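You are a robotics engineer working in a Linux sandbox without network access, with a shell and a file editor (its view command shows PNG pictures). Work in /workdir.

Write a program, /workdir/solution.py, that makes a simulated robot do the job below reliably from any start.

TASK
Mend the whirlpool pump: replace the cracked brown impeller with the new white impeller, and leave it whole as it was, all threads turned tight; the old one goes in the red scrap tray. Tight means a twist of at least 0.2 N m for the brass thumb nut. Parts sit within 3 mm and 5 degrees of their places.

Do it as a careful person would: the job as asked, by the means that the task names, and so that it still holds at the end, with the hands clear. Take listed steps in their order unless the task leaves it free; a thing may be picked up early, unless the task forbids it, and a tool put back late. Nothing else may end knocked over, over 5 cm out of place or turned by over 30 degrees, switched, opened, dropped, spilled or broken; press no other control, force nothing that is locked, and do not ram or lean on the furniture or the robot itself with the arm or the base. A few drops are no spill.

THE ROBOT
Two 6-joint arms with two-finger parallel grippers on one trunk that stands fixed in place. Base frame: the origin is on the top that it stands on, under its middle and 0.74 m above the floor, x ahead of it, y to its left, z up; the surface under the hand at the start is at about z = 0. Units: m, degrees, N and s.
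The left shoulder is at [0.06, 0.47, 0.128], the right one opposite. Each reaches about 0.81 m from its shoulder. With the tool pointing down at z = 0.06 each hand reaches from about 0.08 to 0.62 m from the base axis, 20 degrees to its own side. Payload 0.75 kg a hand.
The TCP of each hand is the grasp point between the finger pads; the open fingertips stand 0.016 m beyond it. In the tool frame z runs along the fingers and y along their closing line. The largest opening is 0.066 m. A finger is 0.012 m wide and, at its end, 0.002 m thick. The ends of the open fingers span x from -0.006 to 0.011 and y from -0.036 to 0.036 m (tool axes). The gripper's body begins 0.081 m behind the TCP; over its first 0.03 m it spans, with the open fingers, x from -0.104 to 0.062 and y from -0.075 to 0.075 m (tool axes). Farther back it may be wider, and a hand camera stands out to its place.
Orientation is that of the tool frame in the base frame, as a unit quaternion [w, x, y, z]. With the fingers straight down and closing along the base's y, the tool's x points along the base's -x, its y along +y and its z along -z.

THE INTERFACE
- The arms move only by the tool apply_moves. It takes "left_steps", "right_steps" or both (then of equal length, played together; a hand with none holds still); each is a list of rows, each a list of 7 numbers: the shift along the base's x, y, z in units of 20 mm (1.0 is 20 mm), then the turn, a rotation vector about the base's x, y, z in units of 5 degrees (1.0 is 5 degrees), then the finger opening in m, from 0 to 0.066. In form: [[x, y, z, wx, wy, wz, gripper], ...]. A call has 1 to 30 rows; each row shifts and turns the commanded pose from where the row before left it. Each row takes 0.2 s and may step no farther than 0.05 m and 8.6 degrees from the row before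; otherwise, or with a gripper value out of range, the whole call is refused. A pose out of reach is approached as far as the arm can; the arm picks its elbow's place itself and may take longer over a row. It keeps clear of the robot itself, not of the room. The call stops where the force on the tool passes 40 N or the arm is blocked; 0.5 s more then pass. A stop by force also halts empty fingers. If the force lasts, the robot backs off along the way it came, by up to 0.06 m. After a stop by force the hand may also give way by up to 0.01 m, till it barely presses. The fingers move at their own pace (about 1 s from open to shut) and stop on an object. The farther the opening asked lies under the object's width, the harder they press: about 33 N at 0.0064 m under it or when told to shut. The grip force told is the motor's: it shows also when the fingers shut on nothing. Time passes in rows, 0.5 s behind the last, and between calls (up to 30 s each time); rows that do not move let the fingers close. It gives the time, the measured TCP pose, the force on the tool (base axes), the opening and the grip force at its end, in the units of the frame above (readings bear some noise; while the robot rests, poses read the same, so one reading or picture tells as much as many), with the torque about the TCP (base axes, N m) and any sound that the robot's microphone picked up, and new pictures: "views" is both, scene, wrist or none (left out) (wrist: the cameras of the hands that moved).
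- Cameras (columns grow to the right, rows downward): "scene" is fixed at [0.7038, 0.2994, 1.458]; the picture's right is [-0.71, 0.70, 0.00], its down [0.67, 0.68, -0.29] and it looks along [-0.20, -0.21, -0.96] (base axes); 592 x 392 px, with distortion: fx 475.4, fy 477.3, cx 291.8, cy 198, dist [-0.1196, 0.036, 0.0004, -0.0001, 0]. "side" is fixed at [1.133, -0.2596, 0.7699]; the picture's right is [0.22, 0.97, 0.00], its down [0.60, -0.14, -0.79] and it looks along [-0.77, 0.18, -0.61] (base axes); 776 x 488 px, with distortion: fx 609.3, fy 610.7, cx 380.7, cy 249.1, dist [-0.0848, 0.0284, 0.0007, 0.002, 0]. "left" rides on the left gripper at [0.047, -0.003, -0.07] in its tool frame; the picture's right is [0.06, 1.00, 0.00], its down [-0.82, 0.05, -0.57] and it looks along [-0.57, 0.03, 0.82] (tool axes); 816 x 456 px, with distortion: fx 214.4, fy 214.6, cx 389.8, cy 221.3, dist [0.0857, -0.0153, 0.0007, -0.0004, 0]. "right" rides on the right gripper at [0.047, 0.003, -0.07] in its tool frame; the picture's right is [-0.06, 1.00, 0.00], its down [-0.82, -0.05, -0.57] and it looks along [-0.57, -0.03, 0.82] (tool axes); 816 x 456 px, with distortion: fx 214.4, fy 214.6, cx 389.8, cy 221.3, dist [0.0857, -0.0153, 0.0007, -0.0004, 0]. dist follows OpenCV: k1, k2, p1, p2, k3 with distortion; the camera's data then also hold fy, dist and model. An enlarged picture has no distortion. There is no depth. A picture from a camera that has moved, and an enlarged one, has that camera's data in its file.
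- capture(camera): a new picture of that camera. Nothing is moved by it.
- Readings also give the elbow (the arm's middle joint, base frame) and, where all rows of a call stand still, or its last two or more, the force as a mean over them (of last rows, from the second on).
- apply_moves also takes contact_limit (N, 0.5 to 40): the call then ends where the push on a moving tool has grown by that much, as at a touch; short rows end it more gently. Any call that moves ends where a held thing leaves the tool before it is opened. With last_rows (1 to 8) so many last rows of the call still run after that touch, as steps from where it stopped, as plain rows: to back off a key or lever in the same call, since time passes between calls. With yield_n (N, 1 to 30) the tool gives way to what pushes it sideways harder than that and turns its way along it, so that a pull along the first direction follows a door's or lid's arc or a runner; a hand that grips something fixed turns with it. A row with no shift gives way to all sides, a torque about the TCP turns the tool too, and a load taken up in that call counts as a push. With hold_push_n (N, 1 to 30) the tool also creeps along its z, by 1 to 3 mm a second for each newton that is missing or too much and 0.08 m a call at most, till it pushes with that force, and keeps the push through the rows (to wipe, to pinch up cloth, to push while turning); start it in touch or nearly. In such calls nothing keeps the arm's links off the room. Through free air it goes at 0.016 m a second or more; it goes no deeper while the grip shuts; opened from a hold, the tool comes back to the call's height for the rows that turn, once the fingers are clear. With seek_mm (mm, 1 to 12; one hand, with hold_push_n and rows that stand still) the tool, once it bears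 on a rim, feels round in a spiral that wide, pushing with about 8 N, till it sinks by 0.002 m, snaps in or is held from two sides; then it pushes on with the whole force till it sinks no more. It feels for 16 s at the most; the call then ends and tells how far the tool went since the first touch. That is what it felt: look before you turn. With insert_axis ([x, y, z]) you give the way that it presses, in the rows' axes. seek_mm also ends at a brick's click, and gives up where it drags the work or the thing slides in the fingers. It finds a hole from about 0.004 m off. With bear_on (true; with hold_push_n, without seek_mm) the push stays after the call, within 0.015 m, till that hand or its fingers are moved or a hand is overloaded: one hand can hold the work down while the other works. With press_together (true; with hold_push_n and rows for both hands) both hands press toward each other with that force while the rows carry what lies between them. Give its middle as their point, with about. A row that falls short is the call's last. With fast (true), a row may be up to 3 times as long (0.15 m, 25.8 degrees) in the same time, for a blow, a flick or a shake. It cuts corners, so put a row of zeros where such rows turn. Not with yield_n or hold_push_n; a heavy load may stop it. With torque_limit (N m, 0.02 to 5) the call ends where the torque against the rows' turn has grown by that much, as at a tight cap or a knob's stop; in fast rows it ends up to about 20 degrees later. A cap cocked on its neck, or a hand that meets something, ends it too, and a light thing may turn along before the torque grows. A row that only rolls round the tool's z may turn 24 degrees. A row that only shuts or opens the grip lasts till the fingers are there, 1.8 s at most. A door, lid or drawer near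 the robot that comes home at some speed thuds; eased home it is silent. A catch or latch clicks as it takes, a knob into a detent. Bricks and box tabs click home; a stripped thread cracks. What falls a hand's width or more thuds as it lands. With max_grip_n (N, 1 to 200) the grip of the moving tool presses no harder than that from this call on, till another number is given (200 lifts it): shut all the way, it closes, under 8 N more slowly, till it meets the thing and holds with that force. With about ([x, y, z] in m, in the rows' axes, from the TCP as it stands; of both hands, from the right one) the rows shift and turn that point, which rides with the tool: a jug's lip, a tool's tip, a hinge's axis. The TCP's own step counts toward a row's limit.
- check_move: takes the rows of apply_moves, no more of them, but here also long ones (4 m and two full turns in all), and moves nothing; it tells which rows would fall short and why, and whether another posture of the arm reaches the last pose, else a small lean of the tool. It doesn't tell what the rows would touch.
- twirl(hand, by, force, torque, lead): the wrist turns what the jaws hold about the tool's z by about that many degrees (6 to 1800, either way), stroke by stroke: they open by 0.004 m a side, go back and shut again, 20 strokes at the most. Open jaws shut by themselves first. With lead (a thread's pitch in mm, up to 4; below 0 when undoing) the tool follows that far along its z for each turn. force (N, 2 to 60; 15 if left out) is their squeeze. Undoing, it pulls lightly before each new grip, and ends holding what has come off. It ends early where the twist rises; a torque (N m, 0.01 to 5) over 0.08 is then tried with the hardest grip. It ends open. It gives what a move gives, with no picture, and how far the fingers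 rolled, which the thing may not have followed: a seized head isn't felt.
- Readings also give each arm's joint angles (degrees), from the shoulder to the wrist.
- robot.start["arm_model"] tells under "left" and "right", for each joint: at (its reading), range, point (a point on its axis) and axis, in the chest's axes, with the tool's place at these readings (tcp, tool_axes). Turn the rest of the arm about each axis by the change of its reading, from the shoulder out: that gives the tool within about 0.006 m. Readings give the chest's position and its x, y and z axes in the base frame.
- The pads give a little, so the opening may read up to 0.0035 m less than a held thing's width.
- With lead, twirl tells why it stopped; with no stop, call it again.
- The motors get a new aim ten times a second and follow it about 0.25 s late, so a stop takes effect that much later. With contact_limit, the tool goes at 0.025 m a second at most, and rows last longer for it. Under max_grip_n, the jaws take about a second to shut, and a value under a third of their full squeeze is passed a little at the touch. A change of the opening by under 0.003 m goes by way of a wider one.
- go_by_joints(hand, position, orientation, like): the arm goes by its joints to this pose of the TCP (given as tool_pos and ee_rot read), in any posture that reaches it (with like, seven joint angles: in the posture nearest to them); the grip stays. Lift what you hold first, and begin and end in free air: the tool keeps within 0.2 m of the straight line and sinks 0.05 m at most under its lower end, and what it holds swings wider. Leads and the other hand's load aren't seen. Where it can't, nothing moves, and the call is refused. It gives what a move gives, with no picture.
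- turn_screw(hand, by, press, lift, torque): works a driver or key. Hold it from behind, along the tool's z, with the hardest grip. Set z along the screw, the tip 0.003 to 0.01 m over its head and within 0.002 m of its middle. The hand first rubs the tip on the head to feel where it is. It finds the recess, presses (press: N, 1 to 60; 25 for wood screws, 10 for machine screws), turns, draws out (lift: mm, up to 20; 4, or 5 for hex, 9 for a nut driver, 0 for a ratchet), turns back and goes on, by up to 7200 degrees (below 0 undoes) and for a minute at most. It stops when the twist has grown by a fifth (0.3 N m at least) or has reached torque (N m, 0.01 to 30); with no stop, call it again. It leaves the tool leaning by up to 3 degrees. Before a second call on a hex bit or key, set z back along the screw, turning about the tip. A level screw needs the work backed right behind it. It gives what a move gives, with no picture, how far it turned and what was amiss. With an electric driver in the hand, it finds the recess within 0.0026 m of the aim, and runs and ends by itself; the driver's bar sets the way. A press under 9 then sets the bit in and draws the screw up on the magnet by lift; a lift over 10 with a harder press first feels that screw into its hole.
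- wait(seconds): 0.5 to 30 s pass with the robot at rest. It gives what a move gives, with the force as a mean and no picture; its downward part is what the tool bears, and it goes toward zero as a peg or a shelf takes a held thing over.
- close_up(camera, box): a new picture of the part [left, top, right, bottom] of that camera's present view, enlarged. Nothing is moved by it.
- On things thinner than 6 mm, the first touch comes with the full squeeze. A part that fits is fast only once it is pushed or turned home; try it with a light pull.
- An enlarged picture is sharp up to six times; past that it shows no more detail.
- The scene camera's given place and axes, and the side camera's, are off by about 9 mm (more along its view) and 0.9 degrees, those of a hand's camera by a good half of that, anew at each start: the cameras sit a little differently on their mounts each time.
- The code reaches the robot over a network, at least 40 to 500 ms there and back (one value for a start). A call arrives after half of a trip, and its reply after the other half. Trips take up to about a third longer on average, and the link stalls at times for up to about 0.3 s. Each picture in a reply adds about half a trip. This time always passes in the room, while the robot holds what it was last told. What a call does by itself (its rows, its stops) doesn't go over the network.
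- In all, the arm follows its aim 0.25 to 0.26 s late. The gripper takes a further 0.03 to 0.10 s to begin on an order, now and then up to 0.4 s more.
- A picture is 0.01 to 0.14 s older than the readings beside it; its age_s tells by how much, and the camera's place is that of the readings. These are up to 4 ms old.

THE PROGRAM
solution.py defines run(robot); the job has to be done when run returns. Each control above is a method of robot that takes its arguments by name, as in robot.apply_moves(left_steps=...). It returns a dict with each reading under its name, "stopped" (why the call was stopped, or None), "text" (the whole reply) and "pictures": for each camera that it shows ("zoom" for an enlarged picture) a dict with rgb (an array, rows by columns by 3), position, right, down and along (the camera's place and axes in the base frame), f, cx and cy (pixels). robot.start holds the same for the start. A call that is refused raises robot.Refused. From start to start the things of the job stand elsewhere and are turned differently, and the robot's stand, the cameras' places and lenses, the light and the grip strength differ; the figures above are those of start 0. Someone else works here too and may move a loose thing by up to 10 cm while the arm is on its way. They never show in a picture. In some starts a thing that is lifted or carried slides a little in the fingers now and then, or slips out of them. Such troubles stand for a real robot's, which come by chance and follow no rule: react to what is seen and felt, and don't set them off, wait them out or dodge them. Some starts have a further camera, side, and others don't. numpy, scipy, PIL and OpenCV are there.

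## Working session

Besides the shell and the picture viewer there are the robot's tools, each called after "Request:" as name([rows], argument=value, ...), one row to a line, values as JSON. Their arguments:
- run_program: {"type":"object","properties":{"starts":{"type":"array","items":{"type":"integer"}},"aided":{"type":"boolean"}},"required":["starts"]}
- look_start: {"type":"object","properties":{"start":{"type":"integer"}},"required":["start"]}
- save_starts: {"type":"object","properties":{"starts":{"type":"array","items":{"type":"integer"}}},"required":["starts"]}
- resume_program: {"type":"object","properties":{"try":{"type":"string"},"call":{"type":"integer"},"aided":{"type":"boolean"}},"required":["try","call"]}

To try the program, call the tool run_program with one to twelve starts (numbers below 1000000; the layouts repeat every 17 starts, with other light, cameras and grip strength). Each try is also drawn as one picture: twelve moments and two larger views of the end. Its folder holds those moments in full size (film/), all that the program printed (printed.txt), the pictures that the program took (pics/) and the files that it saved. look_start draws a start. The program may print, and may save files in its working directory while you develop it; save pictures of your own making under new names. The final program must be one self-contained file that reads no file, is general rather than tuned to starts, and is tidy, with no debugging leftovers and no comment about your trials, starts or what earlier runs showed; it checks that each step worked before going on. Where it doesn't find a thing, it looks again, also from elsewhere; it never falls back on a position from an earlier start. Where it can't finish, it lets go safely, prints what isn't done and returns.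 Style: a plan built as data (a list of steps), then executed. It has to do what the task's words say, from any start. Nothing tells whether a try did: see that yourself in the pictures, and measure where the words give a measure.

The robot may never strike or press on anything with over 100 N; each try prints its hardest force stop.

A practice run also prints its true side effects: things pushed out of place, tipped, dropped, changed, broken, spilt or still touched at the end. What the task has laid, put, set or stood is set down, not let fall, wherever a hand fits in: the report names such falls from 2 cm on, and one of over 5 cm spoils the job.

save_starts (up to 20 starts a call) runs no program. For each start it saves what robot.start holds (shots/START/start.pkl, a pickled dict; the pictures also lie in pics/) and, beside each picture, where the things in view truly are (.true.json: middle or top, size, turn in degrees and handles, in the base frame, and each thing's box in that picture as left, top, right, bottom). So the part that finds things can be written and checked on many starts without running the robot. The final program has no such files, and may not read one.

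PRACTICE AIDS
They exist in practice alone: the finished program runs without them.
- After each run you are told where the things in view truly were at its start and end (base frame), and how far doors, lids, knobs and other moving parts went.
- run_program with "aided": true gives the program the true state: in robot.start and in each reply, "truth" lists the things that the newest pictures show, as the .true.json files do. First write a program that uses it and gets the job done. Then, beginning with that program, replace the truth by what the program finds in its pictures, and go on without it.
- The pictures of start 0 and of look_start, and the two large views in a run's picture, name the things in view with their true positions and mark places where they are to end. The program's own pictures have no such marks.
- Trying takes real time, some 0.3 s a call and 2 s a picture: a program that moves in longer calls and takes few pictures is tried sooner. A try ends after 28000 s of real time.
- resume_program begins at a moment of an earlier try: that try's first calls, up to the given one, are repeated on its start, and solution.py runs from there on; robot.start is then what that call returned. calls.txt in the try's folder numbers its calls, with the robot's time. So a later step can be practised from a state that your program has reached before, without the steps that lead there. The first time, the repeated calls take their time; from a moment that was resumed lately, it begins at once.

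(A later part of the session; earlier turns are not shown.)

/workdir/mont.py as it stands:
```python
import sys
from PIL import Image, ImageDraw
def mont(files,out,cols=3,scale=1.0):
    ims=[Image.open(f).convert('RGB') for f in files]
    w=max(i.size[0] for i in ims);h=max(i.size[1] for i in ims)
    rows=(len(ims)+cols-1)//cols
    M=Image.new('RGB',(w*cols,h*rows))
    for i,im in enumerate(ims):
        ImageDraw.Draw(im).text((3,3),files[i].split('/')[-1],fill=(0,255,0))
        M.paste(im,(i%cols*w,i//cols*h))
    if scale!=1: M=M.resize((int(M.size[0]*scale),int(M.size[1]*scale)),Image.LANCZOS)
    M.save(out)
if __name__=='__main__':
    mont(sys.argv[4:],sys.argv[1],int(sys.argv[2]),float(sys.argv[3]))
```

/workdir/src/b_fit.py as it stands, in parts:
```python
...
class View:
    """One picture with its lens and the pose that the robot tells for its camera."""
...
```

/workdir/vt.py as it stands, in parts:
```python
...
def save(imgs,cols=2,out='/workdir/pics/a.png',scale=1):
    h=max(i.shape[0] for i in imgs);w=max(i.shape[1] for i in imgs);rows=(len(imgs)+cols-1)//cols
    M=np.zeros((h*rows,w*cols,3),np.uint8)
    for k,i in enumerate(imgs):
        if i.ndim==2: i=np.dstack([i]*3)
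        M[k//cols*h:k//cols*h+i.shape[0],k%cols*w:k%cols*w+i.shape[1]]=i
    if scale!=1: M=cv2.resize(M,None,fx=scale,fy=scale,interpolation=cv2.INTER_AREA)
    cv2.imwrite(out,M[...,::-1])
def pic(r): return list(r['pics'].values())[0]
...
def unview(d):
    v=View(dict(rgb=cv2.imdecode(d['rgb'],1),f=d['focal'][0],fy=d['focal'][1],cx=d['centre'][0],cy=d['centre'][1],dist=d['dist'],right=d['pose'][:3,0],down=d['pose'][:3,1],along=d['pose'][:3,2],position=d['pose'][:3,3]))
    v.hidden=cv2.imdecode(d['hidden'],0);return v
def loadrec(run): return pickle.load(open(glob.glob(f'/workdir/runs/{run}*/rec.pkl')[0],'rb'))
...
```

```bash
cd /workdir && cat mk.sh exp/dbg.py exp/e1.py exp/e3.py vt.py
```

```text
#!/bin/bash
cd /workdir; cat src/a_geom.py src/b_fit.py src/c_shapes.py src/d_arm.py exp/dbg.py "$@" > solution.py; python3 -m py_compile solution.py


# ---- experiment helpers
import pickle
np.set_printoptions(precision=4,suppress=True,linewidth=200)
REC=[]
def draw(view,shape,at,screens=(),img=None):
    rows=outline(shape,inverse(at)[:3,3],screens)
    px,nm,seen=trace(view,rows,at)
    if img is None:
        img=view.rgb.copy(); img[view.hidden>0]=img[view.hidden>0]//2+np.array([0,0,90],np.uint8)
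    if seen.sum()<1: return img
    g,w=match_edges(view,px[seen],nm[seen],rows[seen,9],1.0)
    for p,gg,ww in zip(px[seen],g,w):
        c=(0,255,0) if (ww>0.17 and abs(gg)<1) else (255,0,255)
        cv2.circle(img,tuple((p*16).round().astype(int)),16,c,-1,cv2.LINE_AA,4)
    return img
def keep(tag,arm,views,**k):
    REC.append(dict(tag=tag,views=[dict(rgb=cv2.imencode('.png',v.rgb)[1],focal=v.focal,centre=v.centre,dist=v.dist,pose=v.pose,hidden=cv2.imencode('.png',v.hidden)[1]) for v in views],
        read=arm.read,twist=arm.twist,mount=arm.mount,width=arm.width,side=arm.side,truth=arm.reply.get('truth'),**k))
def dump(): pickle.dump(REC,open('rec.pkl','wb'))
def mm(v): return (np.asarray(v)*1000).round(1)
def log(a,tag=''):
    r=a.reply
    print(tag.ljust(8),a.side[0],'t',r['time_s'],'p',mm(a.read[:3,3]),'lag',mm(a.read[:3,3]-a.aim[:3,3]),turn_vector(a.read@inverse(a.aim)).round(1),'w',a.width,'F',r[a.side+'_force'],'T',r[a.side+'_wrist_torque'],r['stopped'] or '',*extra(r))
def extra(r): return [l for l in r['text'].split('\n') if l and not l.startswith(('left_','right_','chest','time','left joints','right joints','stopped'))]
def tr(r,name): return [(t['centre'],t['yaw'],t['tilt']) for t in r.get('truth',[]) if name in t['name'] and 'yaw' in t]
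def say(tag,at): print('   ',tag,mm(at[:3,3]),'yaw',round(yaw_of(at),1),'ax',np.degrees(at[:2,2]).round(1))
def resume(robot,s):
    st=pickle.load(open(f'/workdir/shots/{s}/start.pkl','rb'));now=robot.start
    robot.start=st;A=[Arm(robot,'left'),Arm(robot,'right')]
    for a in A: a.note(now);a.aim=a.read;a.opening=min(OPEN,a.width)
    for a in A:
        r=robot.go_by_joints(hand=a.side,position=now[a.side+'_tool_pos'],orientation=now[a.side+'_ee_rot'],like=now[a.side+'_joint angles']);a.note(r);log(a,'sync')
    return A
def truth(a,*names):
    r=a.robot.capture(camera='scene');print('    TRUTH',*[(n,tr(r,n)) for n in names])
def settle(a,target,k=3,tol=0.0004):
    for i in range(k):
        e=a.read[:3,3]-target[:3,3]
        if norm(e[:2])<tol and abs(e[2])<0.001: break
        a.glide([a.corrected(target)])
    print('    settled',i,mm(a.read[:3,3]-target[:3,3]))
def run(robot):
    try: go(robot)
    finally: dump()
def go(robot):
    L=Arm(robot,'left');R=Arm(robot,'right')
    R.follow([grip_pose([0.29,-0.2,0.33],0),grip_pose([0.30,-0.47,0.33],0)]);log(R)
    pump=upright([0.295,0.034,DECK],119)
    L.follow([grip_pose([0.33,0.22,0.27],-45)]);L.squeeze(0.045)
    m=L.mount;print('cal',L.calibrate(),mm(L.mount[:3,3]),mm(m[:3,3]),turn_vector(inverse(m)@L.mount))
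    there=[True]*3
    def look(tag,span=0,k=None):
        nonlocal pump
        v=L.look();nuts=[b for s,t in zip(STUDS,there) if t for b in moved(NUT,s@pose([0,0,.006]))]
        S=FLANGE+COVER+nuts
        if span: pump,sh,n=L.find(v,S,[pump@pose([0,0,z]) for z in(-.01,0,.01)],span,[10,10,10,3,3,3])
        at,sh,n=L.fit([v],S,pump,[5,5,5,2,2,2]);pump=L.level(at)
        say(f'{tag} pump {sh:.2f} {n} twist {turn_vector(L.twist).round(1)}',pump);keep(tag,L,[v],at=pump);return v
    spots=[(0.30,0.27),(0.24,0.30),(0.20,0.25)]
    spots=[(0.27,0.23),(0.22,0.25),(0.24,0.31)]
    for k in (1,2,0):
        nut=lambda:(pump@STUDS[k])[:3,3]*[1,1,0]+[0,0,pump[2,3]+0.043]
        d=nut()-L.shoulder;yaw=bearing(d);lean=20 if norm(d[:2])>0.53 else 0;half=55 if lean else 90
        print('== nut',k,norm(d[:2]),yaw,lean)
        L.follow([grip_pose(nut()+[0,0,0.04],yaw,lean+(8 if lean else 0))]);log(L,'hover');look('hover',0.03)
        L.follow([grip_pose(nut()+[0,0,0.022],yaw,lean)]);look('near');settle(L,grip_pose(nut()+[0,0,0.022],yaw,lean))
        L.opening=0.038;L.shift([0,0,-0.022]);look('down');settle(L,grip_pose(nut(),yaw,lean));log(L)
        arc=lambda a,b:[grip_pose(nut(),yaw+f,lean) for f in np.linspace(a,b,int(abs(b-a)/8)+2)[1:]]
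        if lean:
            for a,b in((0,half),(half,0),(0,-half)):
                L.follow(arc(a,b));look(f'at{b}');log(L)
            settle(L,grip_pose(nut(),yaw-half,lean))
        else:
            L.roll(half);look('at+');L.roll(-2*half);look('at-');settle(L,grip_pose(nut(),yaw-half,lean))
        there[k]=False
        n=int(np.ceil(6.7*180/half))
        for i in range(n):
            L.squeeze(0)
            if i<2: log(L,'shut')
            if lean: L.follow(arc(-half,half))
            else: L.roll(2*half)
            if i<3 or i>n-3: log(L,f'stroke{i}')
            L.squeeze(0.038)
            if i%4==3: look(f's{i}');print('   ',tr(robot.apply_moves(left_steps=[[0,0,0,0,0,0,.038]],views='wrist'),'pump motor'))
            if i==n-1: break
            if lean: L.follow(arc(half,-half))
            else: L.roll(-2*half)
        if lean: L.follow(arc(half,0))
        else: L.roll(-half)
        v=look('free');z=L.look(nut()-[0,0,0.012],0.03)
        at,sh,c=L.fit([v,z],NUT,pump@STUDS[k]@pose([0,0,.012]),[2,2,4,3,3,.01],moved(COVER,inverse(STUDS[k]@pose([0,0,.012]))));say(f'nut on stud {sh:.2f} {c}',inverse(pump@STUDS[k])@at);keep('freez',L,[v,z],at=at)
        settle(L,grip_pose(nut()+[0,0,0.004],yaw,lean));L.squeeze(0);log(L,'grip');held=inverse(L.tool)@at
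        for j in range(4):
            L.shift([0,0,0.006],0.003);log(L,'lift')
        v=look('lifted');z=L.look(nut()-[0,0,0.005],0.035);at,sh,c=L.fit([v,z],NUT,L.tool@held,[2,2,4,3,3,.01]);say(f'nut in hand {sh:.2f} {c}',at);say('before',L.tool@held);keep('liftz',L,[v,z],at=at)
        held=inverse(L.tool)@at;h=L.tool[2,3]-at[2,3]
        L.follow([shifted(L.tool,[0,0,0.02])]);x,y=spots.pop()
        yw=bearing(np.array([x,y,0])-L.shoulder)
        L.follow([grip_pose([x,y,0.24],yw,lean),grip_pose([x,y,h+0.012],yw,lean)]);log(L,'above')
        for j in range(7):
            L.shift([0,0,-0.003]);log(L,'lower')
        L.squeeze(0.04);log(L,'open');L.shift([0,0,0.03]);v=L.look();z=L.look([x,y,0.02],0.035);keep('parked',L,[v,z],at=upright([x,y,0]))
        L.follow([grip_pose([x,y,0.24],yw,lean)])
    L.opening=OPEN
    yaw=bearing(pump[:3,3]-L.shoulder)
    for yw in(-60,60,0):
        L.follow([grip_pose(pump[:3,3]+[0,0,0.105]-0.02*heading(yaw),yaw+yw)]);v=look('cover',0.02)
        for s in STUDS: keep('ear',L,[L.look(carry(pump@s,[0,0,0.01]),0.02)],at=pump)
def run(robot):
    try: go(robot)
    finally: dump()
def go(robot):
    L,R=resume(robot,0)
    L.mount=pose(np.array([42.2,-4.2,-66.6])*MM,L.mount[:3,:3])
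    pump=upright([0.298,0.0375,DECK],117.6);yaw=bearing(pump[:3,3]-L.shoulder)
    def look(tag,S=FLANGE+COVER):
        nonlocal pump
        v=L.look();at,sh,n=L.fit([v],S,pump,[5,5,5,2,2,2]);pump=L.level(at)
        say(f'{tag} pump {sh:.2f} {n} twist {turn_vector(L.twist).round(1)}',pump);keep(tag,L,[v],at=pump);return v
    look('c0');rng=np.random.default_rng(1)
    for i in range(3):
        L.settle(grip_pose(pump[:3,3]+[0,0,0.09]+rng.normal(size=3)*0.003,yaw),tries=2,tolerance=0)
    def lift(n,step):
        for j in range(n):
            st=L.shift([0,0,step],0.003);log(L,'lift')
            if st: return False
        return True
    for t in range(3):
        look('c1');L.settle(grip_pose(pump[:3,3]+[0,0,0.051],yaw));look('c2')
        L.squeeze(0);log(L,'shut');look('c3');held=inverse(L.tool)@pump
        if lift(5,0.009): break
        L.squeeze(OPEN);truth(L,'cover');L.follow([grip_pose(pump[:3,3]+[0,0,0.09],yaw)])
    def inhand(tag,S):
        nonlocal held
        v=L.look();at,sh,n=L.fit([v],S,L.tool@held,[3,3,3,2,2,2]);say(f'{tag} in hand {sh:.2f} {n} moved',inverse(held)@inverse(L.tool)@at);held=inverse(L.tool)@at;keep(tag,L,[v],at=at,pump=pump)
    inhand('lifted',COVER);truth(L,'cover','motor')
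    for d in([0,0,-0.012],[0,0,-0.008]):
        L.shift(d);log(L);inhand('low',COVER)
    L.shift([0,0,0.03]);T=L.tool
    for d in(-0.05*heading(yaw),0.06*heading(yaw+90)):
        L.follow([shifted(T,d)]);inhand('aside',COVER)
    p=np.array([-0.10,0.17,0]);yw=bearing(p-L.shoulder)
    L.follow([grip_pose([0.2,0.2,0.26],-70),grip_pose([0,0.2,0.26],-100),grip_pose(p+[0,0,0.24],yw),grip_pose(p+[0,0,0.075],yw)]);log(L,'above');inhand('table',COVER)
    print(L.shift([0,0,-0.04],0.005,contact_limit=8));log(L,'touch');L.send([L.aim]);log(L,'rest')
    L.squeeze(OPEN);log(L,'open');L.shift([0,0,0.05]);inhand('parkedcover',COVER) if 0 else keep('parkedcover',L,[L.look()],at=L.tool@held)
    L.follow([grip_pose(p+[0,0,0.24],yw),grip_pose([0,0.2,0.26],-100),grip_pose([0.2,0.2,0.26],-70)]);truth(L,'cover')
    def bare(tag,yws,h):
        for yw in yws:
            L.follow([grip_pose(pump[:3,3]+[0,0,h]-0.01*heading(yaw),yaw+yw)]);v=look(tag,FLANGE);REC.pop();keep(tag,L,[v,L.look(pump[:3,3]+[0,0,0.015],0.055)],at=pump)
    bare('old',(-70,70,0),0.085)
    L.opening=0.04;L.settle(grip_pose(pump[:3,3]+[0,0,0.038],yaw));L.squeeze(0);log(L,'shut');held=inverse(L.tool)@pump@pose([0,0,.004])
    for j in range(8):
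        L.shift([0,0,0.005],0.003);log(L,'lift')
        if j in(3,7): inhand('imp',IMPELLER)
    truth(L,'brown','motor');T=L.tool
    for d in(0.015*heading(yaw),0.04*heading(yaw+90)):
        L.follow([shifted(T,d+[0,0,0.01])]);inhand('impaside',IMPELLER)
    p=np.array([0.100,0.163,0]);yw=bearing(p-L.shoulder)
    L.follow([grip_pose(p+[0,0,0.24],yw),grip_pose(p+[0,0,0.12],yw)]);keep('tray',L,[L.look()]);L.follow([grip_pose(p+[0,0,0.06],yw)]);log(L,'above')
    print(L.shift([0,0,-0.04],0.005,contact_limit=8));log(L,'touch');L.squeeze(0.045);L.shift([0,0,0.05]);keep('scrapped',L,[L.look()])
    L.follow([grip_pose(p+[0,0,0.24],yw)])
    bare('bare',(-70,70,0),0.07)
    L.follow([grip_pose([0.3,0.2,0.27],-45),grip_pose([0.3,0.47,0.33],0,15)])
    for cam in('scene','side'):
        r=robot.capture(camera=cam);v=View(r['pictures'][cam]);keep(cam,L,[v,close_up(robot,cam,v,carry(inverse(v.pose),pump[:3,3]),0.08)],at=pump)
    L.send([L.aim])
# offline helpers
import pickle,glob,json,sys
exec(open('/workdir/src/a_geom.py').read()); exec(open('/workdir/src/b_fit.py').read())
np.set_printoptions(precision=3,suppress=True,linewidth=200)
def draw(view,shape,at,screens=(),scale=1,img=None):
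    rows=outline(shape,inverse(at)[:3,3],screens)
    px,nm,seen=trace(view,rows,at)
    if img is None:
        img=view.rgb.copy(); img[view.hidden>0]=img[view.hidden>0]//2+np.array([0,0,90],np.uint8)
        img=cv2.resize(img,None,fx=scale,fy=scale,interpolation=cv2.INTER_CUBIC)
    if seen.sum()<1: return img
    g,w=match_edges(view,px[seen],nm[seen],rows[seen,9],1.0)
    for p,gg,ww in zip(px[seen],g,w):
        c=(0,255,0) if (ww>0.17 and abs(gg)<1) else (255,0,255)
        cv2.circle(img,tuple((((p+0.5)*scale-0.5)*16).round().astype(int)),16,c,-1,cv2.LINE_AA,4)
    return img
def save(imgs,cols=2,out='/workdir/pics/a.png',scale=1):
    h=max(i.shape[0] for i in imgs);w=max(i.shape[1] for i in imgs);rows=(len(imgs)+cols-1)//cols
    M=np.zeros((h*rows,w*cols,3),np.uint8)
    for k,i in enumerate(imgs):
        if i.ndim==2: i=np.dstack([i]*3)
        M[k//cols*h:k//cols*h+i.shape[0],k%cols*w:k%cols*w+i.shape[1]]=i
    if scale!=1: M=cv2.resize(M,None,fx=scale,fy=scale,interpolation=cv2.INTER_AREA)
    cv2.imwrite(out,M[...,::-1])
def pic(r): return list(r['pics'].values())[0]
from PIL import Image
def loadpic(path):
    d=json.load(open(path.replace('.png','.json')));d['rgb']=np.array(Image.open(path).convert('RGB'));return d
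def toolpose(r,h):
    q=r[h+'_ee_rot'];return pose(r[h+'_tool_pos'],Rotation.from_quat([q[1],q[2],q[3],q[0]]).as_matrix())
def bundle(groups,P,free,reaches=(6,4,3,2,1.5,1,1),psig=3.0):
    """groups: dicts(items=[(view,fn)],at,slack[,guess]); returns P"""
    P=dict(P);P00=dict(P);ng=len(groups);nf=len(free)
    for g in groups: g.setdefault('guess',g['at']);g['st']=g.get('st',None)
    for reach in reaches:
        H=np.zeros((6*ng+nf,)*2);b=np.zeros(6*ng+nf);tot=[]
        for k,g in enumerate(groups):
            at=g['at'];eye=inverse(at)[:3,3];idx=list(range(6*k,6*k+6))+list(range(6*ng,6*ng+nf));sc=[]
            piv=np.mean([x.middle for x in g['items'][0][1](P)],0)
            for v,fn in g['items']:
                rows=outline(fn(P),eye,g.get('screens',()));px,nm,seen=trace(v,rows,at)
                if seen.sum()<5: continue
                px,nm=px[seen],nm[seen];gap,w=match_edges(v,px,nm,rows[seen,9],reach)
                J=[np.sum((v.project(carry(nudge(at,0.01*e,piv),rows[seen,:3]))-px)*nm,1)/0.01 for e in np.eye(6)]
                for f in free:
                    r2=np.vstack([x.edges(eye) for x in fn({**P,f:P[f]+0.001})])
                    J.append(np.sum((v.project(carry(at,r2[seen,:3]))-px)*nm,1)/0.001 if len(r2)==len(rows) else np.zeros(len(px)))
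                J=np.column_stack(J);W=0.15*w/reach**2/(1+(gap/reach)**2)**2
                H[np.ix_(idx,idx)]+=J.T@(W[:,None]*J);b[idx]+=J.T@(W*gap)
                sc.append(np.minimum(w/.35,1)*np.exp(-.5*(gap/reach)**2))
            g['share']=np.concatenate(sc).mean() if sc else 0;g['piv']=piv
            d=inverse(g['guess'])@at;st=np.r_[(carry(d,piv)-piv)/MM,turn_vector(d)];g['st']=st
            s=np.array(g['slack'],float)**-2;i6=idx[:6];H[i6,i6]+=s;b[i6]-=s*st
        for j,f in enumerate(free): H[6*ng+j,6*ng+j]+=psig**-2;b[6*ng+j]-=(P[f]-P00[f])*psig**-2
        x=np.linalg.solve(H,b)
        for k,g in enumerate(groups): g['at']=nudge(g['at'],x[6*k:6*k+6],g['piv'])
        for j,f in enumerate(free): P[f]+=x[6*ng+j]
    sd=np.sqrt(np.diag(np.linalg.inv(H)))[6*ng:]
    print(' '.join(f'{f}={P[f]:.2f}({s:.2f})' for f,s in zip(free,sd)))
    return P
def loadsrc(*names):
    for n in names: exec(open(f'/workdir/src/{n}.py').read(),globals())
loadsrc('c_shapes','d_arm')
def unview(d):
    v=View(dict(rgb=cv2.imdecode(d['rgb'],1),f=d['focal'][0],fy=d['focal'][1],cx=d['centre'][0],cy=d['centre'][1],dist=d['dist'],right=d['pose'][:3,0],down=d['pose'][:3,1],along=d['pose'][:3,2],position=d['pose'][:3,3]))
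    v.hidden=cv2.imdecode(d['hidden'],0);return v
def loadrec(run): return pickle.load(open(glob.glob(f'/workdir/runs/{run}*/rec.pkl')[0],'rb'))
def camof(r): return pose(r['read'][:3,3],r['twist']@r['read'][:3,:3])@r['mount']
```

View /workdir/start0/pics/000_scene.png

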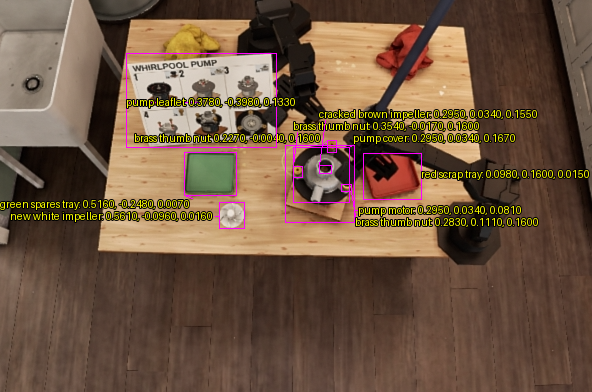

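View /workdir/start0/pics/000_side.png

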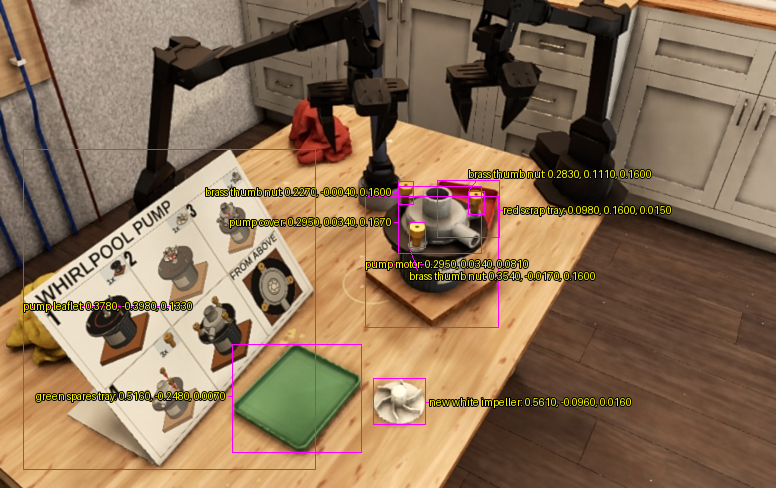

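```bash
cd /workdir && cat t8.py && cat runs/013_start0/printed.txt | cut -c1-220 && cat shots/0/pics/000_scene.true.json | head -c 3500; ls shots/0/pics runs/013_start0 runs/011_start17/pics
```

```text
from vt import *
R=loadrec('013')
P0=dict(ro=55.5,ri=52.5,rz=0.5,sh=20,sr=3,sc=1,er=12.5,ez=4,hr=5.5,hz=26,hc=1.2,ir=39.9,iz=3,br=11.5,bz=32,bc=1.5,sR=78)
def base(p): return FLANGE+[Lathe([(p['ro'],p['rz'],'e-'),(p['ri'],p['rz'],'e+')],facets=0,solid=False)]+[Lathe([(p['sr'],0,'e-'),(p['sr'],p['sh']-p['sc'],'o-'),(p['sr']-p['sc'],p['sh'],'o-')],upright(heading(a)*p['sR']*MM,a)) for a in(90,-20,200)]
def bare(p): return base(p)+[Lathe([(p['er'],0,'o-'),(p['er'],p['ez'],'o-'),(p['hr'],p['ez'],'x'),(p['hr'],p['hz']-p['hc'],'o'),(p['hr']-p['hc'],p['hz'],'o')])]
def imp(p,z=0): return [Lathe([(p['ir'],0,'o'),(p['ir'],p['iz'],'o'),(p['br'],p['iz'],'x'),(p['br'],14,'x'),(p['br'],p['bz']-p['bc'],'o'),(p['br']-p['bc'],p['bz'],'o')],pose([0,0,z*MM]),facets=32)]
def old(p): return base(p)+imp(p,4)
G=[]
for i in(11,12,13,20,21,22,23,24):
    r=R[i];vs=[unview(v) for v in r['views']];fn=old if i<20 else bare
    if i<23: at=inverse(camof(r))@r['at']
    else: at,_,_=find_shape(vs[1],bare(P0),[inverse(vs[1].pose)@r['at']@pose([0,0,z]) for z in(-.015,0,.015)],0.03,np.array([10,10,10,2,2,2.]),blur=4)
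    G.append(dict(items=[(v,fn) for v in vs],at=at,slack=[20,20,20,5,5,5]))
Q=pickle.load(open('runs/006_start0/rec.pkl','rb'))
for i in(2,5):
    v=View(pic(Q[i]));at,_,_=find_shape(v,imp(P0),[inverse(v.pose)@upright([.561,-.096,z],-178) for z in(-.015,0,.015)],0.03,np.array([10,10,10,1,1,2.]),blur=4)
    G.append(dict(items=[(v,imp)],at=at,slack=[20,20,20,1,1,5]))
P=bundle(G,P0,list(P0),reaches=(8,6,4,3,2,1.5,1,1))
print([round(float(g['share']),2) for g in G])
save([draw(G[k]['items'][j][0],G[k]['items'][j][1](P),G[k]['at']) for k,j in((2,1),(5,1),(7,1),(8,0))])
sync     l t 724.0 p [287.5  53.8 227.3] lag [ 0.  -0.2 -2.4] [ 0.4  0.2 -0. ] w 0.066 F [0.8, -2.4, 5.3] T [0.1, 0.09, -0.01] 
sync     r t 725.1 p [ 299.3 -472.7  335.1] lag [ 0.1  0.  -0.3] [0. 0. 0.] w 0.0661 F [-0.5, 0.2, 4.0] T [0.0, -0.04, -0.05] 
    c0 pump 0.83 592 twist [-2.5 -0.1  0. ] [297.9  37.7 135.3] yaw 117.6 ax [-0.  0.]
      miss [ 2.7  1.4 -3.3] [0.49 0.2  0.1 ] lag [-2.7 -1.4  3.3] [1.7, -4.0, 5.8]
      miss [-1.1 -0.6  0.7] [-0.21 -0.32 -0.05] lag [-1.6 -0.8  2.5] [1.9, -2.8, 5.4]
      miss [ 0.2  0.7 -0.4] [0.14 0.28 0.1 ] lag [-1.8 -1.5  2.9] [2.3, -3.1, 7.2]
      miss [-0.7 -1.  -1. ] [ 0.12  0.02 -0.05] lag [-1.1 -0.5  4. ] [-1.9, 3.7, 0.5]
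      miss [-0.1  0.2  1.2] [ 0.1  -0.24 -0.3 ] lag [-1.  -0.7  2.7] [2.0, -3.0, 5.8]
      miss [ 1.  -0.6 -0.1] [-0.04 -0.01  0.26] lag [-2.1 -0.1  2.8] [0.9, -2.7, 5.7]
    c1 pump 0.81 641 twist [-2.6 -0.1  0. ] [298.2  38.1 135. ] yaw 117.7 ax [0. 0.]
      miss [-0.2  0.5 -0.5] [-0.23  0.11 -0.06] lag [-1.9 -0.6  3.2] [2.1, -2.5, 5.1]
      miss [-0.4  0.   0.6] [-0.07  0.15 -0.06] lag [-1.5 -0.7  2.6] [2.2, -1.8, 6.0]
      miss [-0.4  0.3 -1.1] [ 0.27 -0.18 -0.05] lag [-1.1 -1.   3.7] [1.1, -2.3, 5.1]
    c2 pump 0.79 415 twist [-2.5 -0.1  0. ] [297.9  38.6 135.3] yaw 117.6 ax [-0. -0.]
shut     l t 749.0 p [297.5  38.2 184.1] lag [ 0.8  0.8 -4.5] [ 0.6  0.1 -0.1] w 0.0496 F [-1.0, 0.1, 4.3] T [0.17, -0.23, -0.01] 
    c3 pump 0.77 384 twist [-2.6 -0.   0. ] [297.5  38.3 134.8] yaw 117.5 ax [0. 0.]
lift     l t 751.6 p [297.   39.1 187.4] lag [  0.3   1.7 -10.2] [1.1 0.4 0.1] w 0.0496 F [-8.6, 16.3, -9.6] T [-0.23, -0.25, 0.02] 
lift     l t 753.3 p [297.2  39.  196.8] lag [ 0.5  1.6 -9.8] [1.1 0.4 0.1] w 0.0496 F [-9.9, 18.1, -10.9] T [-0.2, -0.27, 0.02] 
lift     l t 755.1 p [296.8  39.7 205.8] lag [ 0.1  2.3 -9.8] [1.2 0.6 0.1] w 0.0496 F [-11.0, 18.8, -10.8] T [-0.15, -0.25, 0.02] 
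lift     l t 756.9 p [296.9  39.1 215.3] lag [ 0.2  1.7 -9.3] [1.2 0.6 0.1] w 0.0496 F [-10.1, 19.2, -10.7] T [-0.15, -0.21, 0.0] 
lift     l t 758.7 p [297.3  38.4 225. ] lag [ 0.6  1.  -8.6] [1.1 0.7 0.1] w 0.0496 F [-9.8, 20.4, -11.4] T [-0.19, -0.18, 0.0] 
    lifted in hand 0.78 357 moved [-0.4  0.  -0. ] yaw -0.0 ax [0.5 0. ]
    TRUTH ('cover', [([0.293, 0.035, 0.208], 118.0, 0)]) ('motor', [([0.294, 0.035, 0.081], 119.0, 0)])
         l t 761.6 p [298.4  36.6 208.9] lag [  1.7  -0.8 -12.7] [ 1.5  0.7 -0.1] w 0.0496 F [7.2, -14.8, 5.4] T [0.26, 0.04, 0.01] 
    low in hand 0.80 357 moved [-0. -0.  0.] yaw 0.0 ax [ 0. -0.]
         l t 763.6 p [298.2  37.1 203.1] lag [  1.5  -0.3 -10.5] [1.5 0.7 0.1] w 0.0496 F [9.3, -16.4, 10.4] T [0.08, 0.13, 0.05] 
    low in hand 0.78 362 moved [-0.4 -0.  -0. ] yaw 0.0 ax [0.6 0.1]
    aside in hand 0.76 362 moved [-0.1 -0.  -0.1] yaw 0.0 ax [0.1 0. ]
    aside in hand 0.80 362 moved [-0.   0.1  0.1] yaw -0.0 ax [ 0.  -0.1]
above    l t 776.6 p [-97.8 169.5  74.7] lag [ 2.2 -0.5 -0.3] [ 0.4 -0.4  0.4] w 0.0496 F [-0.4, -2.1, 3.2] T [0.11, -0.17, -0.05] 
    table in hand 0.76 373 moved [-1.   0.2  0. ] yaw -0.1 ax [ 1.5 -0.3]
stopped in row 7 (left hand): the force on the tool changed by as much as was asked; the commanded pose now lies on the row's line, as far along as the tool got
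touch    l t 779.7 p [-98.3 170.2  49.1] lag [0. 0. 0.] [0. 0. 0.] w 0.0496 F [1.0, 3.3, -2.4] T [-0.38, 0.05, -0.09] stopped in row 7 (left hand): the force on the tool changed by as much as was asked; the commanded pos
rest     l t 781.0 p [-98.2 170.4  49.3] lag [0.1 0.2 0.2] [ 0.1 -0.1 -0. ] w 0.0496 F [0.2, 2.8, -2.3] T [-0.09, -0.05, -0.04] 
open     l t 782.3 p [-98.1 170.3  49.3] lag [0.2 0.1 0.2] [ 0.1 -0.1  0.5] w 0.0663 F [0.1, 2.3, -1.9] T [-0.01, 0.15, 0.05] 
    TRUTH ('cover', [([-0.107, 0.166, 0.032], 63.0, 0)])
    old pump 0.86 85 twist [-2.8  0.4  0. ] [297.8  38.9 134.7] yaw 117.5 ax [-0.  0.]
    old pump 0.90 86 twist [-2.1  0.2  0. ] [297.4  37.7 134.7] yaw 117.5 ax [0. 0.]
    old pump 0.90 87 twist [-2.6  0.   0. ] [297.8  38.4 134.5] yaw 117.5 ax [-0. -0.]
      miss [ 0.5 -3.4  7.7] [-1.09 -0.45  0.53] lag [-1.7  2.4 -4. ] [0.8, -1.7, 5.7]
      miss [-0.5 -0.2  0.1] [ 0.32 -0.1  -0.05] lag [-1.2  2.6 -4.1] [0.8, -2.8, 4.6]
      miss [-0.4  0.3  0.2] [-0.33  0.15  0.  ] lag [-0.9  2.3 -4.3] [2.1, -2.3, 5.5]
shut     l t 812.0 p [298.   38.9 171.1] lag [ 1.5 -2.1  2.7] [-0.3 -0.4  0.4] w 0.023 F [0.4, 0.9, 4.4] T [-0.04, 0.09, -0.02] 
lift     l t 813.5 p [298.   38.9 171.2] lag [ 1.5 -2.1 -2.2] [-0.2 -0.5  0.4] w 0.023 F [-6.5, 13.0, -7.4] T [-0.37, -0.16, 0.0] 
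lift     l t 814.9 p [298.   38.8 171.2] lag [ 1.5 -2.2 -7.2] [ 0.4 -0.2  0.4] w 0.023 F [-7.9, 14.9, -13.5] T [-0.36, -0.18, 0.0] 
lift     l t 816.2 p [297.8  39.2 177.2] lag [ 1.3 -1.8 -6.2] [ 0.6 -0.1  0.4] w 0.023 F [-5.6, 12.3, -7.8] T [-0.28, -0.07, -0.01]  heard: pop
lift     l t 817.6 p [297.8  39.3 183. ] lag [ 1.3 -1.7 -5.4] [ 0.4 -0.2  0.4] w 0.023 F [-4.6, 11.5, -8.5] T [-0.27, -0.22, -0.06] 
    imp in hand 0.85 121 moved [-0.2 -0.4 -0.2] yaw 0.0 ax [-0.3  0. ]
lift     l t 819.7 p [297.7  39.3 188.1] lag [ 1.2 -1.7 -5.3] [ 0.4 -0.2  0.4] w 0.023 F [-6.8, 11.8, -8.9] T [-0.26, -0.18, -0.01] 
lift     l t 821.0 p [297.3  39.8 196.3] lag [ 0.8 -1.2 -2.1] [ 0.3 -0.2  0.5] w 0.023 F [-8.3, 15.1, -7.0] T [-0.18, -0.17, 0.0] 
lift     l t 822.4 p [297.1  40.2 202.4] lag [ 0.6 -0.8 -1. ] [ 0.3 -0.2  0.5] w 0.023 F [-9.8, 17.7, -8.1] T [-0.17, -0.15, 0.0] 
lift     l t 823.8 p [296.7  40.2 206.9] lag [ 0.2 -0.8 -1.5] [ 0.2 -0.3  0.5] w 0.023 F [-9.4, 19.1, -8.5] T [-0.23, -0.17, -0.02] 
    imp in hand 0.84 121 moved [-0.   0.   0.2] yaw -0.0 ax [ 0.5 -0. ]
    TRUTH ('brown', [([0.293, 0.037, 0.191], 118.0, 0)]) ('motor', [([0.294, 0.035, 0.081], 119.0, 0)])
    impaside in hand 0.90 121 moved [-0.  -0.  -0.1] yaw 0.0 ax [-0. -0.]
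    impaside in hand 0.85 122 moved [-0.   0.   0.1] yaw 0.0 ax [ 0.1 -0. ]
above    l t 834.8 p [101.3 160.6  66.8] lag [ 1.3 -2.4  6.8] [-0.8 -0.2  0.3] w 0.023 F [0.9, -1.1, 4.4] T [0.18, -0.06, -0.02] 
stopped in row 8 (left hand): the force on the tool changed by as much as was asked; the commanded pose now lies on the row's line, as far along as the tool got
touch    l t 837.5 p [101.5 159.1  35.7] lag [0. 0. 0.] [0. 0. 0.] w 0.023 F [0.2, 3.5, -0.2] T [-0.35, -0.1, -0.02] stopped in row 8 (left hand): the force on the tool changed by as much as was asked; the commanded pose
    bare pump 0.85 73 twist [-2.8  0.4  0. ] [298.1  39.1 134.4] yaw 117.4 ax [-0. -0.]
    bare pump 0.89 73 twist [-2.2  0.1  0. ] [297.5  37.9 134.5] yaw 117.5 ax [ 0. -0.]
    bare pump 0.87 74 twist [-2.5 -0.   0. ] [298.1  38.7 134.5] yaw 117.5 ax [0. 0.]
{"time_s": 0.0, "things": [{"name": "pump motor", "centre": [0.295, 0.034, 0.081], "size": [0.188, 0.188, 0.161], "yaw": 119.0, "tilt": 0, "foot_top_z": [0.0, 0.161], "box": [285, 145, 354, 222]}, {"name": "pump cover", "centre": [0.295, 0.034, 0.167], "size": [0.171, 0.183, 0.064], "yaw": 119.0, "tilt": 0, "foot_top_z": [0.135, 0.199], "box": [293, 147, 349, 202]}, {"name": "new white impeller", "centre": [0.561, -0.096, 0.016], "size": [0.08, 0.078, 0.032], "yaw": -178.0, "tilt": 0, "foot_top_z": [0.0, 0.032], "box": [219, 202, 244, 228]}, {"name": "brass thumb nut", "centre": [0.227, -0.004, 0.16], "size": [0.027, 0.026, 0.038], "yaw": 119.0, "tilt": 0, "foot_top_z": [0.141, 0.179], "box": [327, 140, 336, 152]}, {"name": "brass thumb nut", "centre": [0.354, -0.017, 0.16], "size": [0.027, 0.026, 0.038], "yaw": 119.0, "tilt": 0, "foot_top_z": [0.141, 0.179], "box": [293, 166, 302, 177]}, {"name": "brass thumb nut", "centre": [0.283, 0.111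, 0.16], "size": [0.027, 0.026, 0.038], "yaw": 119.0, "tilt": 0, "foot_top_z": [0.141, 0.179], "box": [341, 184, 351, 191]}, {"name": "cracked brown impeller", "centre": [0.295, 0.034, 0.155], "size": [0.08, 0.078, 0.032], "yaw": 119.0, "tilt": 0, "foot_top_z": [0.139, 0.171], "box": [319, 165, 331, 173]}, {"name": "red scrap tray", "centre": [0.098, 0.16, 0.015], "size": [0.16, 0.14, 0.03], "yaw": 150.0, "tilt": 0, "foot_top_z": [0.0, 0.03], "box": [363, 153, 421, 199]}, {"name": "pump leaflet", "centre": [0.378, -0.398, 0.133], "size": [0.42, 0.193, 0.265], "yaw": 140.0, "tilt": 0, "foot_top_z": [0.0, 0.265], "box": [126, 53, 276, 147]}, {"name": "green spares tray", "centre": [0.516, -0.248, 0.007], "size": [0.16, 0.14, 0.013], "yaw": 135.0, "tilt": 0, "foot_top_z": [0.0, 0.013], "box": [184, 152, 236, 195]}]}runs/011_start17/pics:
000_left.json
000_left.png
000_right.json
000_right.png
000_scene.json
000_scene.png
000_side.json
000_side.png
004_scene.json
004_scene.png
005_zoom.json
005_zoom.png
006_zoom.json
006_zoom.png
007_zoom.json
007_zoom.png
009_left.json
009_left.png
010_zoom.json
010_zoom.png
012_right.json
012_right.png
013_zoom.json
013_zoom.png

runs/013_start0:
calls.txt
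film
film.png
pics
printed.txt
rec.pkl
solution.py

shots/0/pics:
000_left.json
000_left.png
000_left.true.json
000_right.json
000_right.png
000_right.true.json
000_scene.json
000_scene.png
000_scene.true.json
000_side.json
000_side.png
000_side.true.json
```

```bash
cd /workdir && export OMP_NUM_THREADS=1 && cat > t9.py <<'E'
from vt import *
R=loadrec('013')
for i,r in enumerate(R): print(i,r['tag'],len(r['views']))
ims=[unview(R[i]['views'][1]).rgb for i in (11,13,20,22)]
ims+=[np.array(Image.open(f'runs/011_start17/pics/{n}.png').convert('RGB')) for n in ('006_zoom',)]
Q=pickle.load(open('runs/006_start0/rec.pkl','rb'))
ims+=[View(pic(Q[5])).rgb]
save(ims)
E
python3 t9.py | tr '\n' ';'
```

```text
0 c0 1;1 c1 1;2 c2 1;3 c3 1;4 lifted 1;5 low 1;6 low 1;7 aside 1;8 aside 1;9 table 1;10 parkedcover 1;11 old 2;12 old 2;13 old 2;14 imp 1;15 imp 1;16 impaside 1;17 impaside 1;18 tray 1;19 scrapped 1;20 bare 2;21 bare 2;22 bare 2;23 scene 2;24 side 2;
```

View /workdir/pics/a.png

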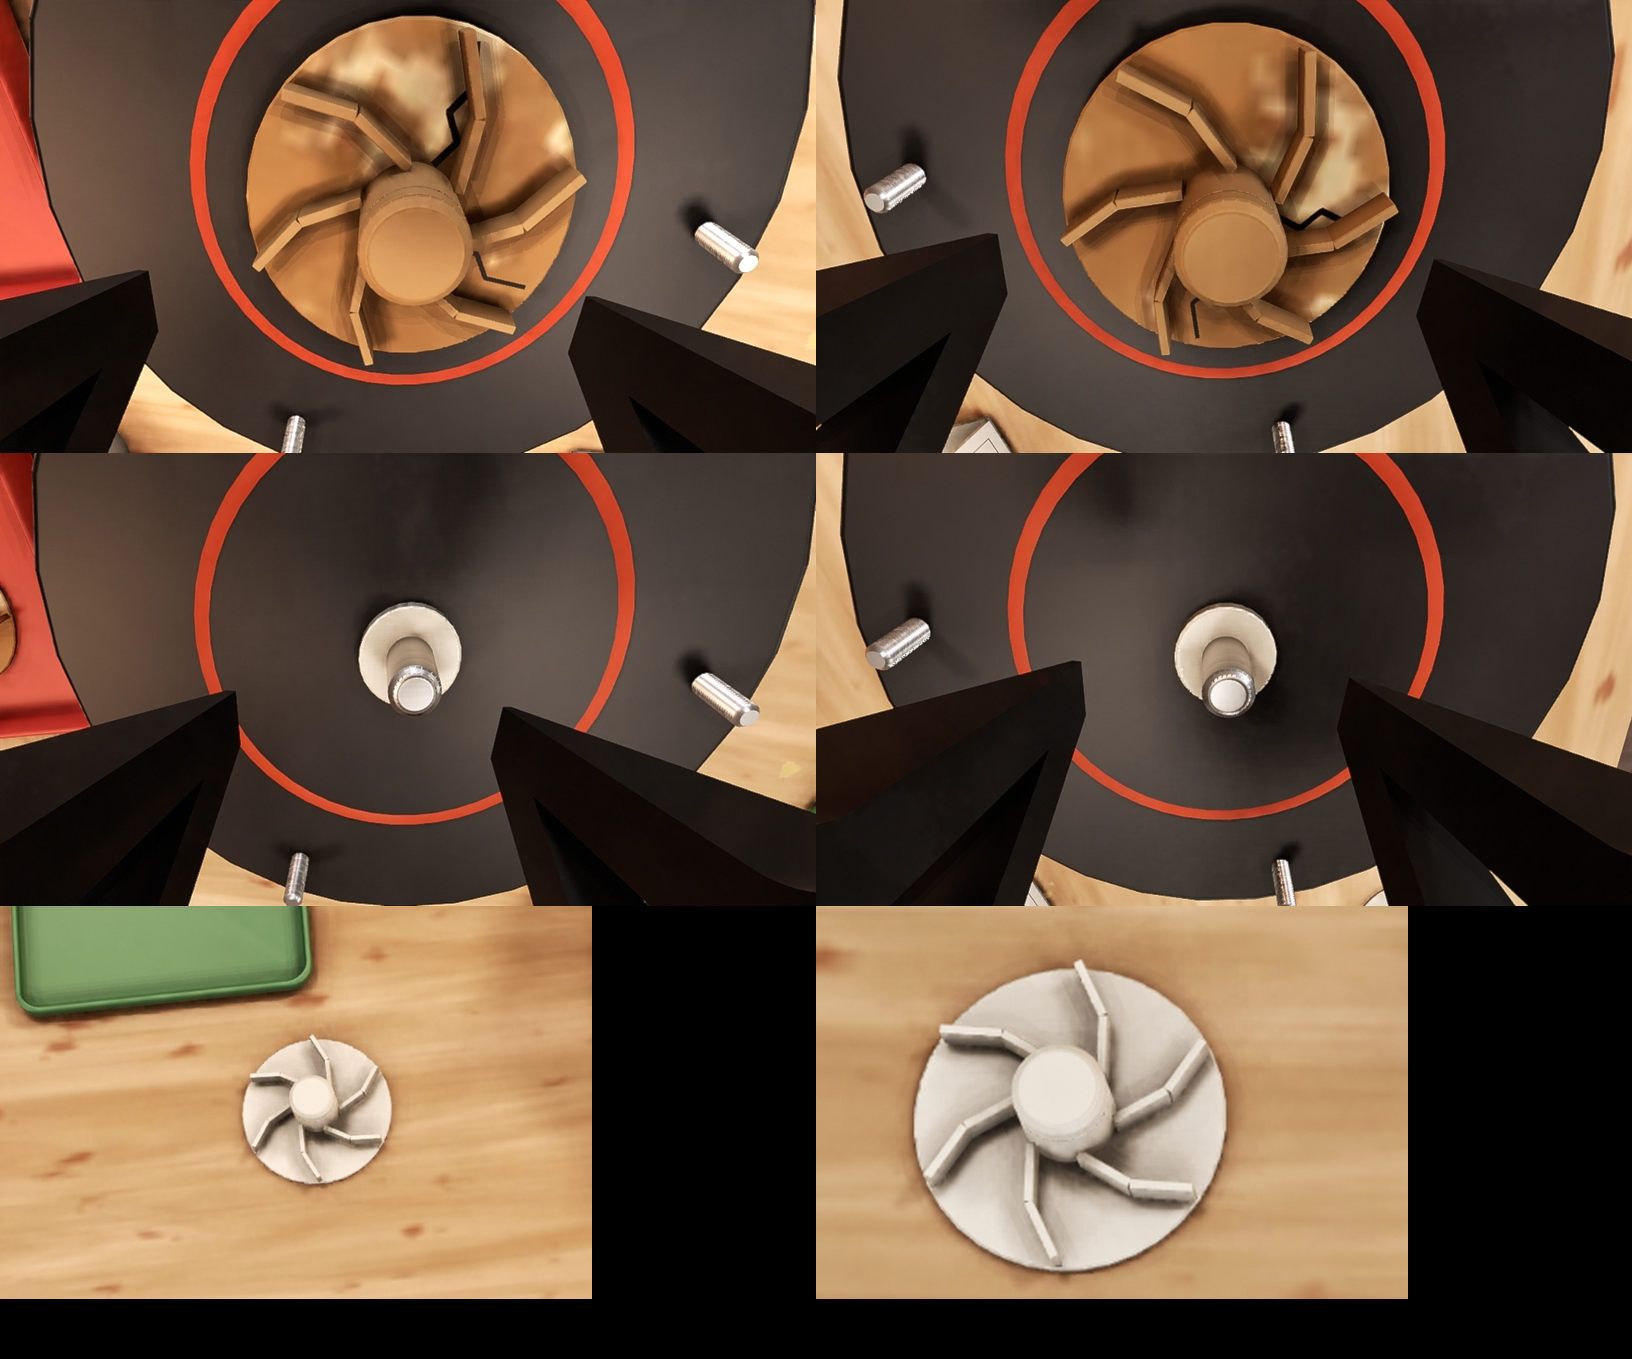

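```bash
cd /workdir && export OMP_NUM_THREADS=1 && cat lay.py reach.py | head -60; python3 - <<'E'
import json
for s in range(17):
    T=json.load(open(f'/workdir/shots/{s}/pics/000_scene.true.json'))['things']
    g=lambda n:[t for t in T if n in t['name']]
    print(s,*[f"{n}:{t['centre'][0]:.2f},{t['centre'][1]:.2f},{t['yaw']:.0f}" for n in('motor','brown','white','red','green','leaflet') for t in g(n)],[t['name'] for t in T if not any(k in t['name'] for k in('pump','impeller','tray','nut'))])
E
python3 mont.py pics/a.png 4 0.8 $(for s in 17 18 19 20 21 22 23 24 25 26 27 28; do ls runs/011_start$s/pics/00[2-9]_scene.png | head -1; done) $(for s in 12 13 14 15 16; do echo shots/$s/pics/000_scene.png; done)
```

```text
import json,glob,pickle,numpy as np,sys
for s in range(17):
    st=pickle.load(open(f'shots/{s}/start.pkl','rb'))
    t={}
    for f in glob.glob(f'shots/{s}/pics/*.true.json'):
        for th in json.load(open(f))['things']:
            th.pop('box',None)
            t[(th['name'],tuple(th.get('centre',th.get('top',[0]))))]=th
    print('==',s,st['left_tool_pos'],st['right_tool_pos'],st['pictures']['scene']['position'],st['pictures']['side']['position'] if 'side' in st['pictures'] else '')
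    out=[]
    for k,th in sorted(t.items()):
        if 'foot_top_z' in th:
            if th['name'] in('pump cover','cracked brown impeller'): continue
            out.append(f"{th['name'].split()[0 if 'pump' not in th['name'] else 1]} {th['centre'][0]},{th['centre'][1]} y{th['yaw']:.0f}")
        elif s==2: print('   ',th)
    print('   ','; '.join(out))
import json,glob,pickle,numpy as np,sys
def truth(s):
    t={}
    for f in glob.glob(f'shots/{s}/pics/*.true.json'):
        for th in json.load(open(f))['things']:
            if 'foot_top_z' in th: t[(th['name'],tuple(th['centre']))]=th
    return list(t.values())
if __name__=='__main__':
  for s in range(17):
    st=pickle.load(open(f'shots/{s}/start.pkl','rb'))
    am=st['arm_model']
    sh={h:np.array(am[h]['point'][1])+st['chest position'] for h in am}
    o=[]
    for th in sorted(truth(s),key=lambda t:t['name']):
        if th['name'].split()[0] in('brass','new','red') or 'motor' in th['name']:
            d=[np.linalg.norm(np.array(th['centre'][:2])-sh[h][:2]) for h in('left','right')]
            o.append(f"{th['name'][:3]} {d[0]:.3f}/{d[1]:.3f}")
    print(s,sh['left'].round(3),' '.join(o))
0 motor:0.29,0.03,119 brown:0.29,0.03,119 white:0.56,-0.10,-178 red:0.10,0.16,150 green:0.52,-0.25,135 leaflet:0.38,-0.40,140 []
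1 motor:0.31,0.07,121 brown:0.31,0.07,121 white:0.49,-0.13,-72 red:0.07,0.19,126 green:0.47,-0.15,129 leaflet:0.37,-0.35,128 []
2 motor:0.28,-0.02,147 brown:0.28,-0.02,147 white:0.40,0.17,73 red:0.06,0.20,169 leaflet:0.43,-0.41,140 ['scrap', 'yellow t-shirt']
3 motor:0.24,-0.05,-170 brown:0.24,-0.05,-170 white:0.47,-0.10,38 red:0.07,0.16,151 green:0.52,-0.25,135 leaflet:0.43,-0.46,129 ['scrap']Traceback (most recent call last):
  File "<stdin>", line 5, in <module>
KeyError: 'yaw'
```

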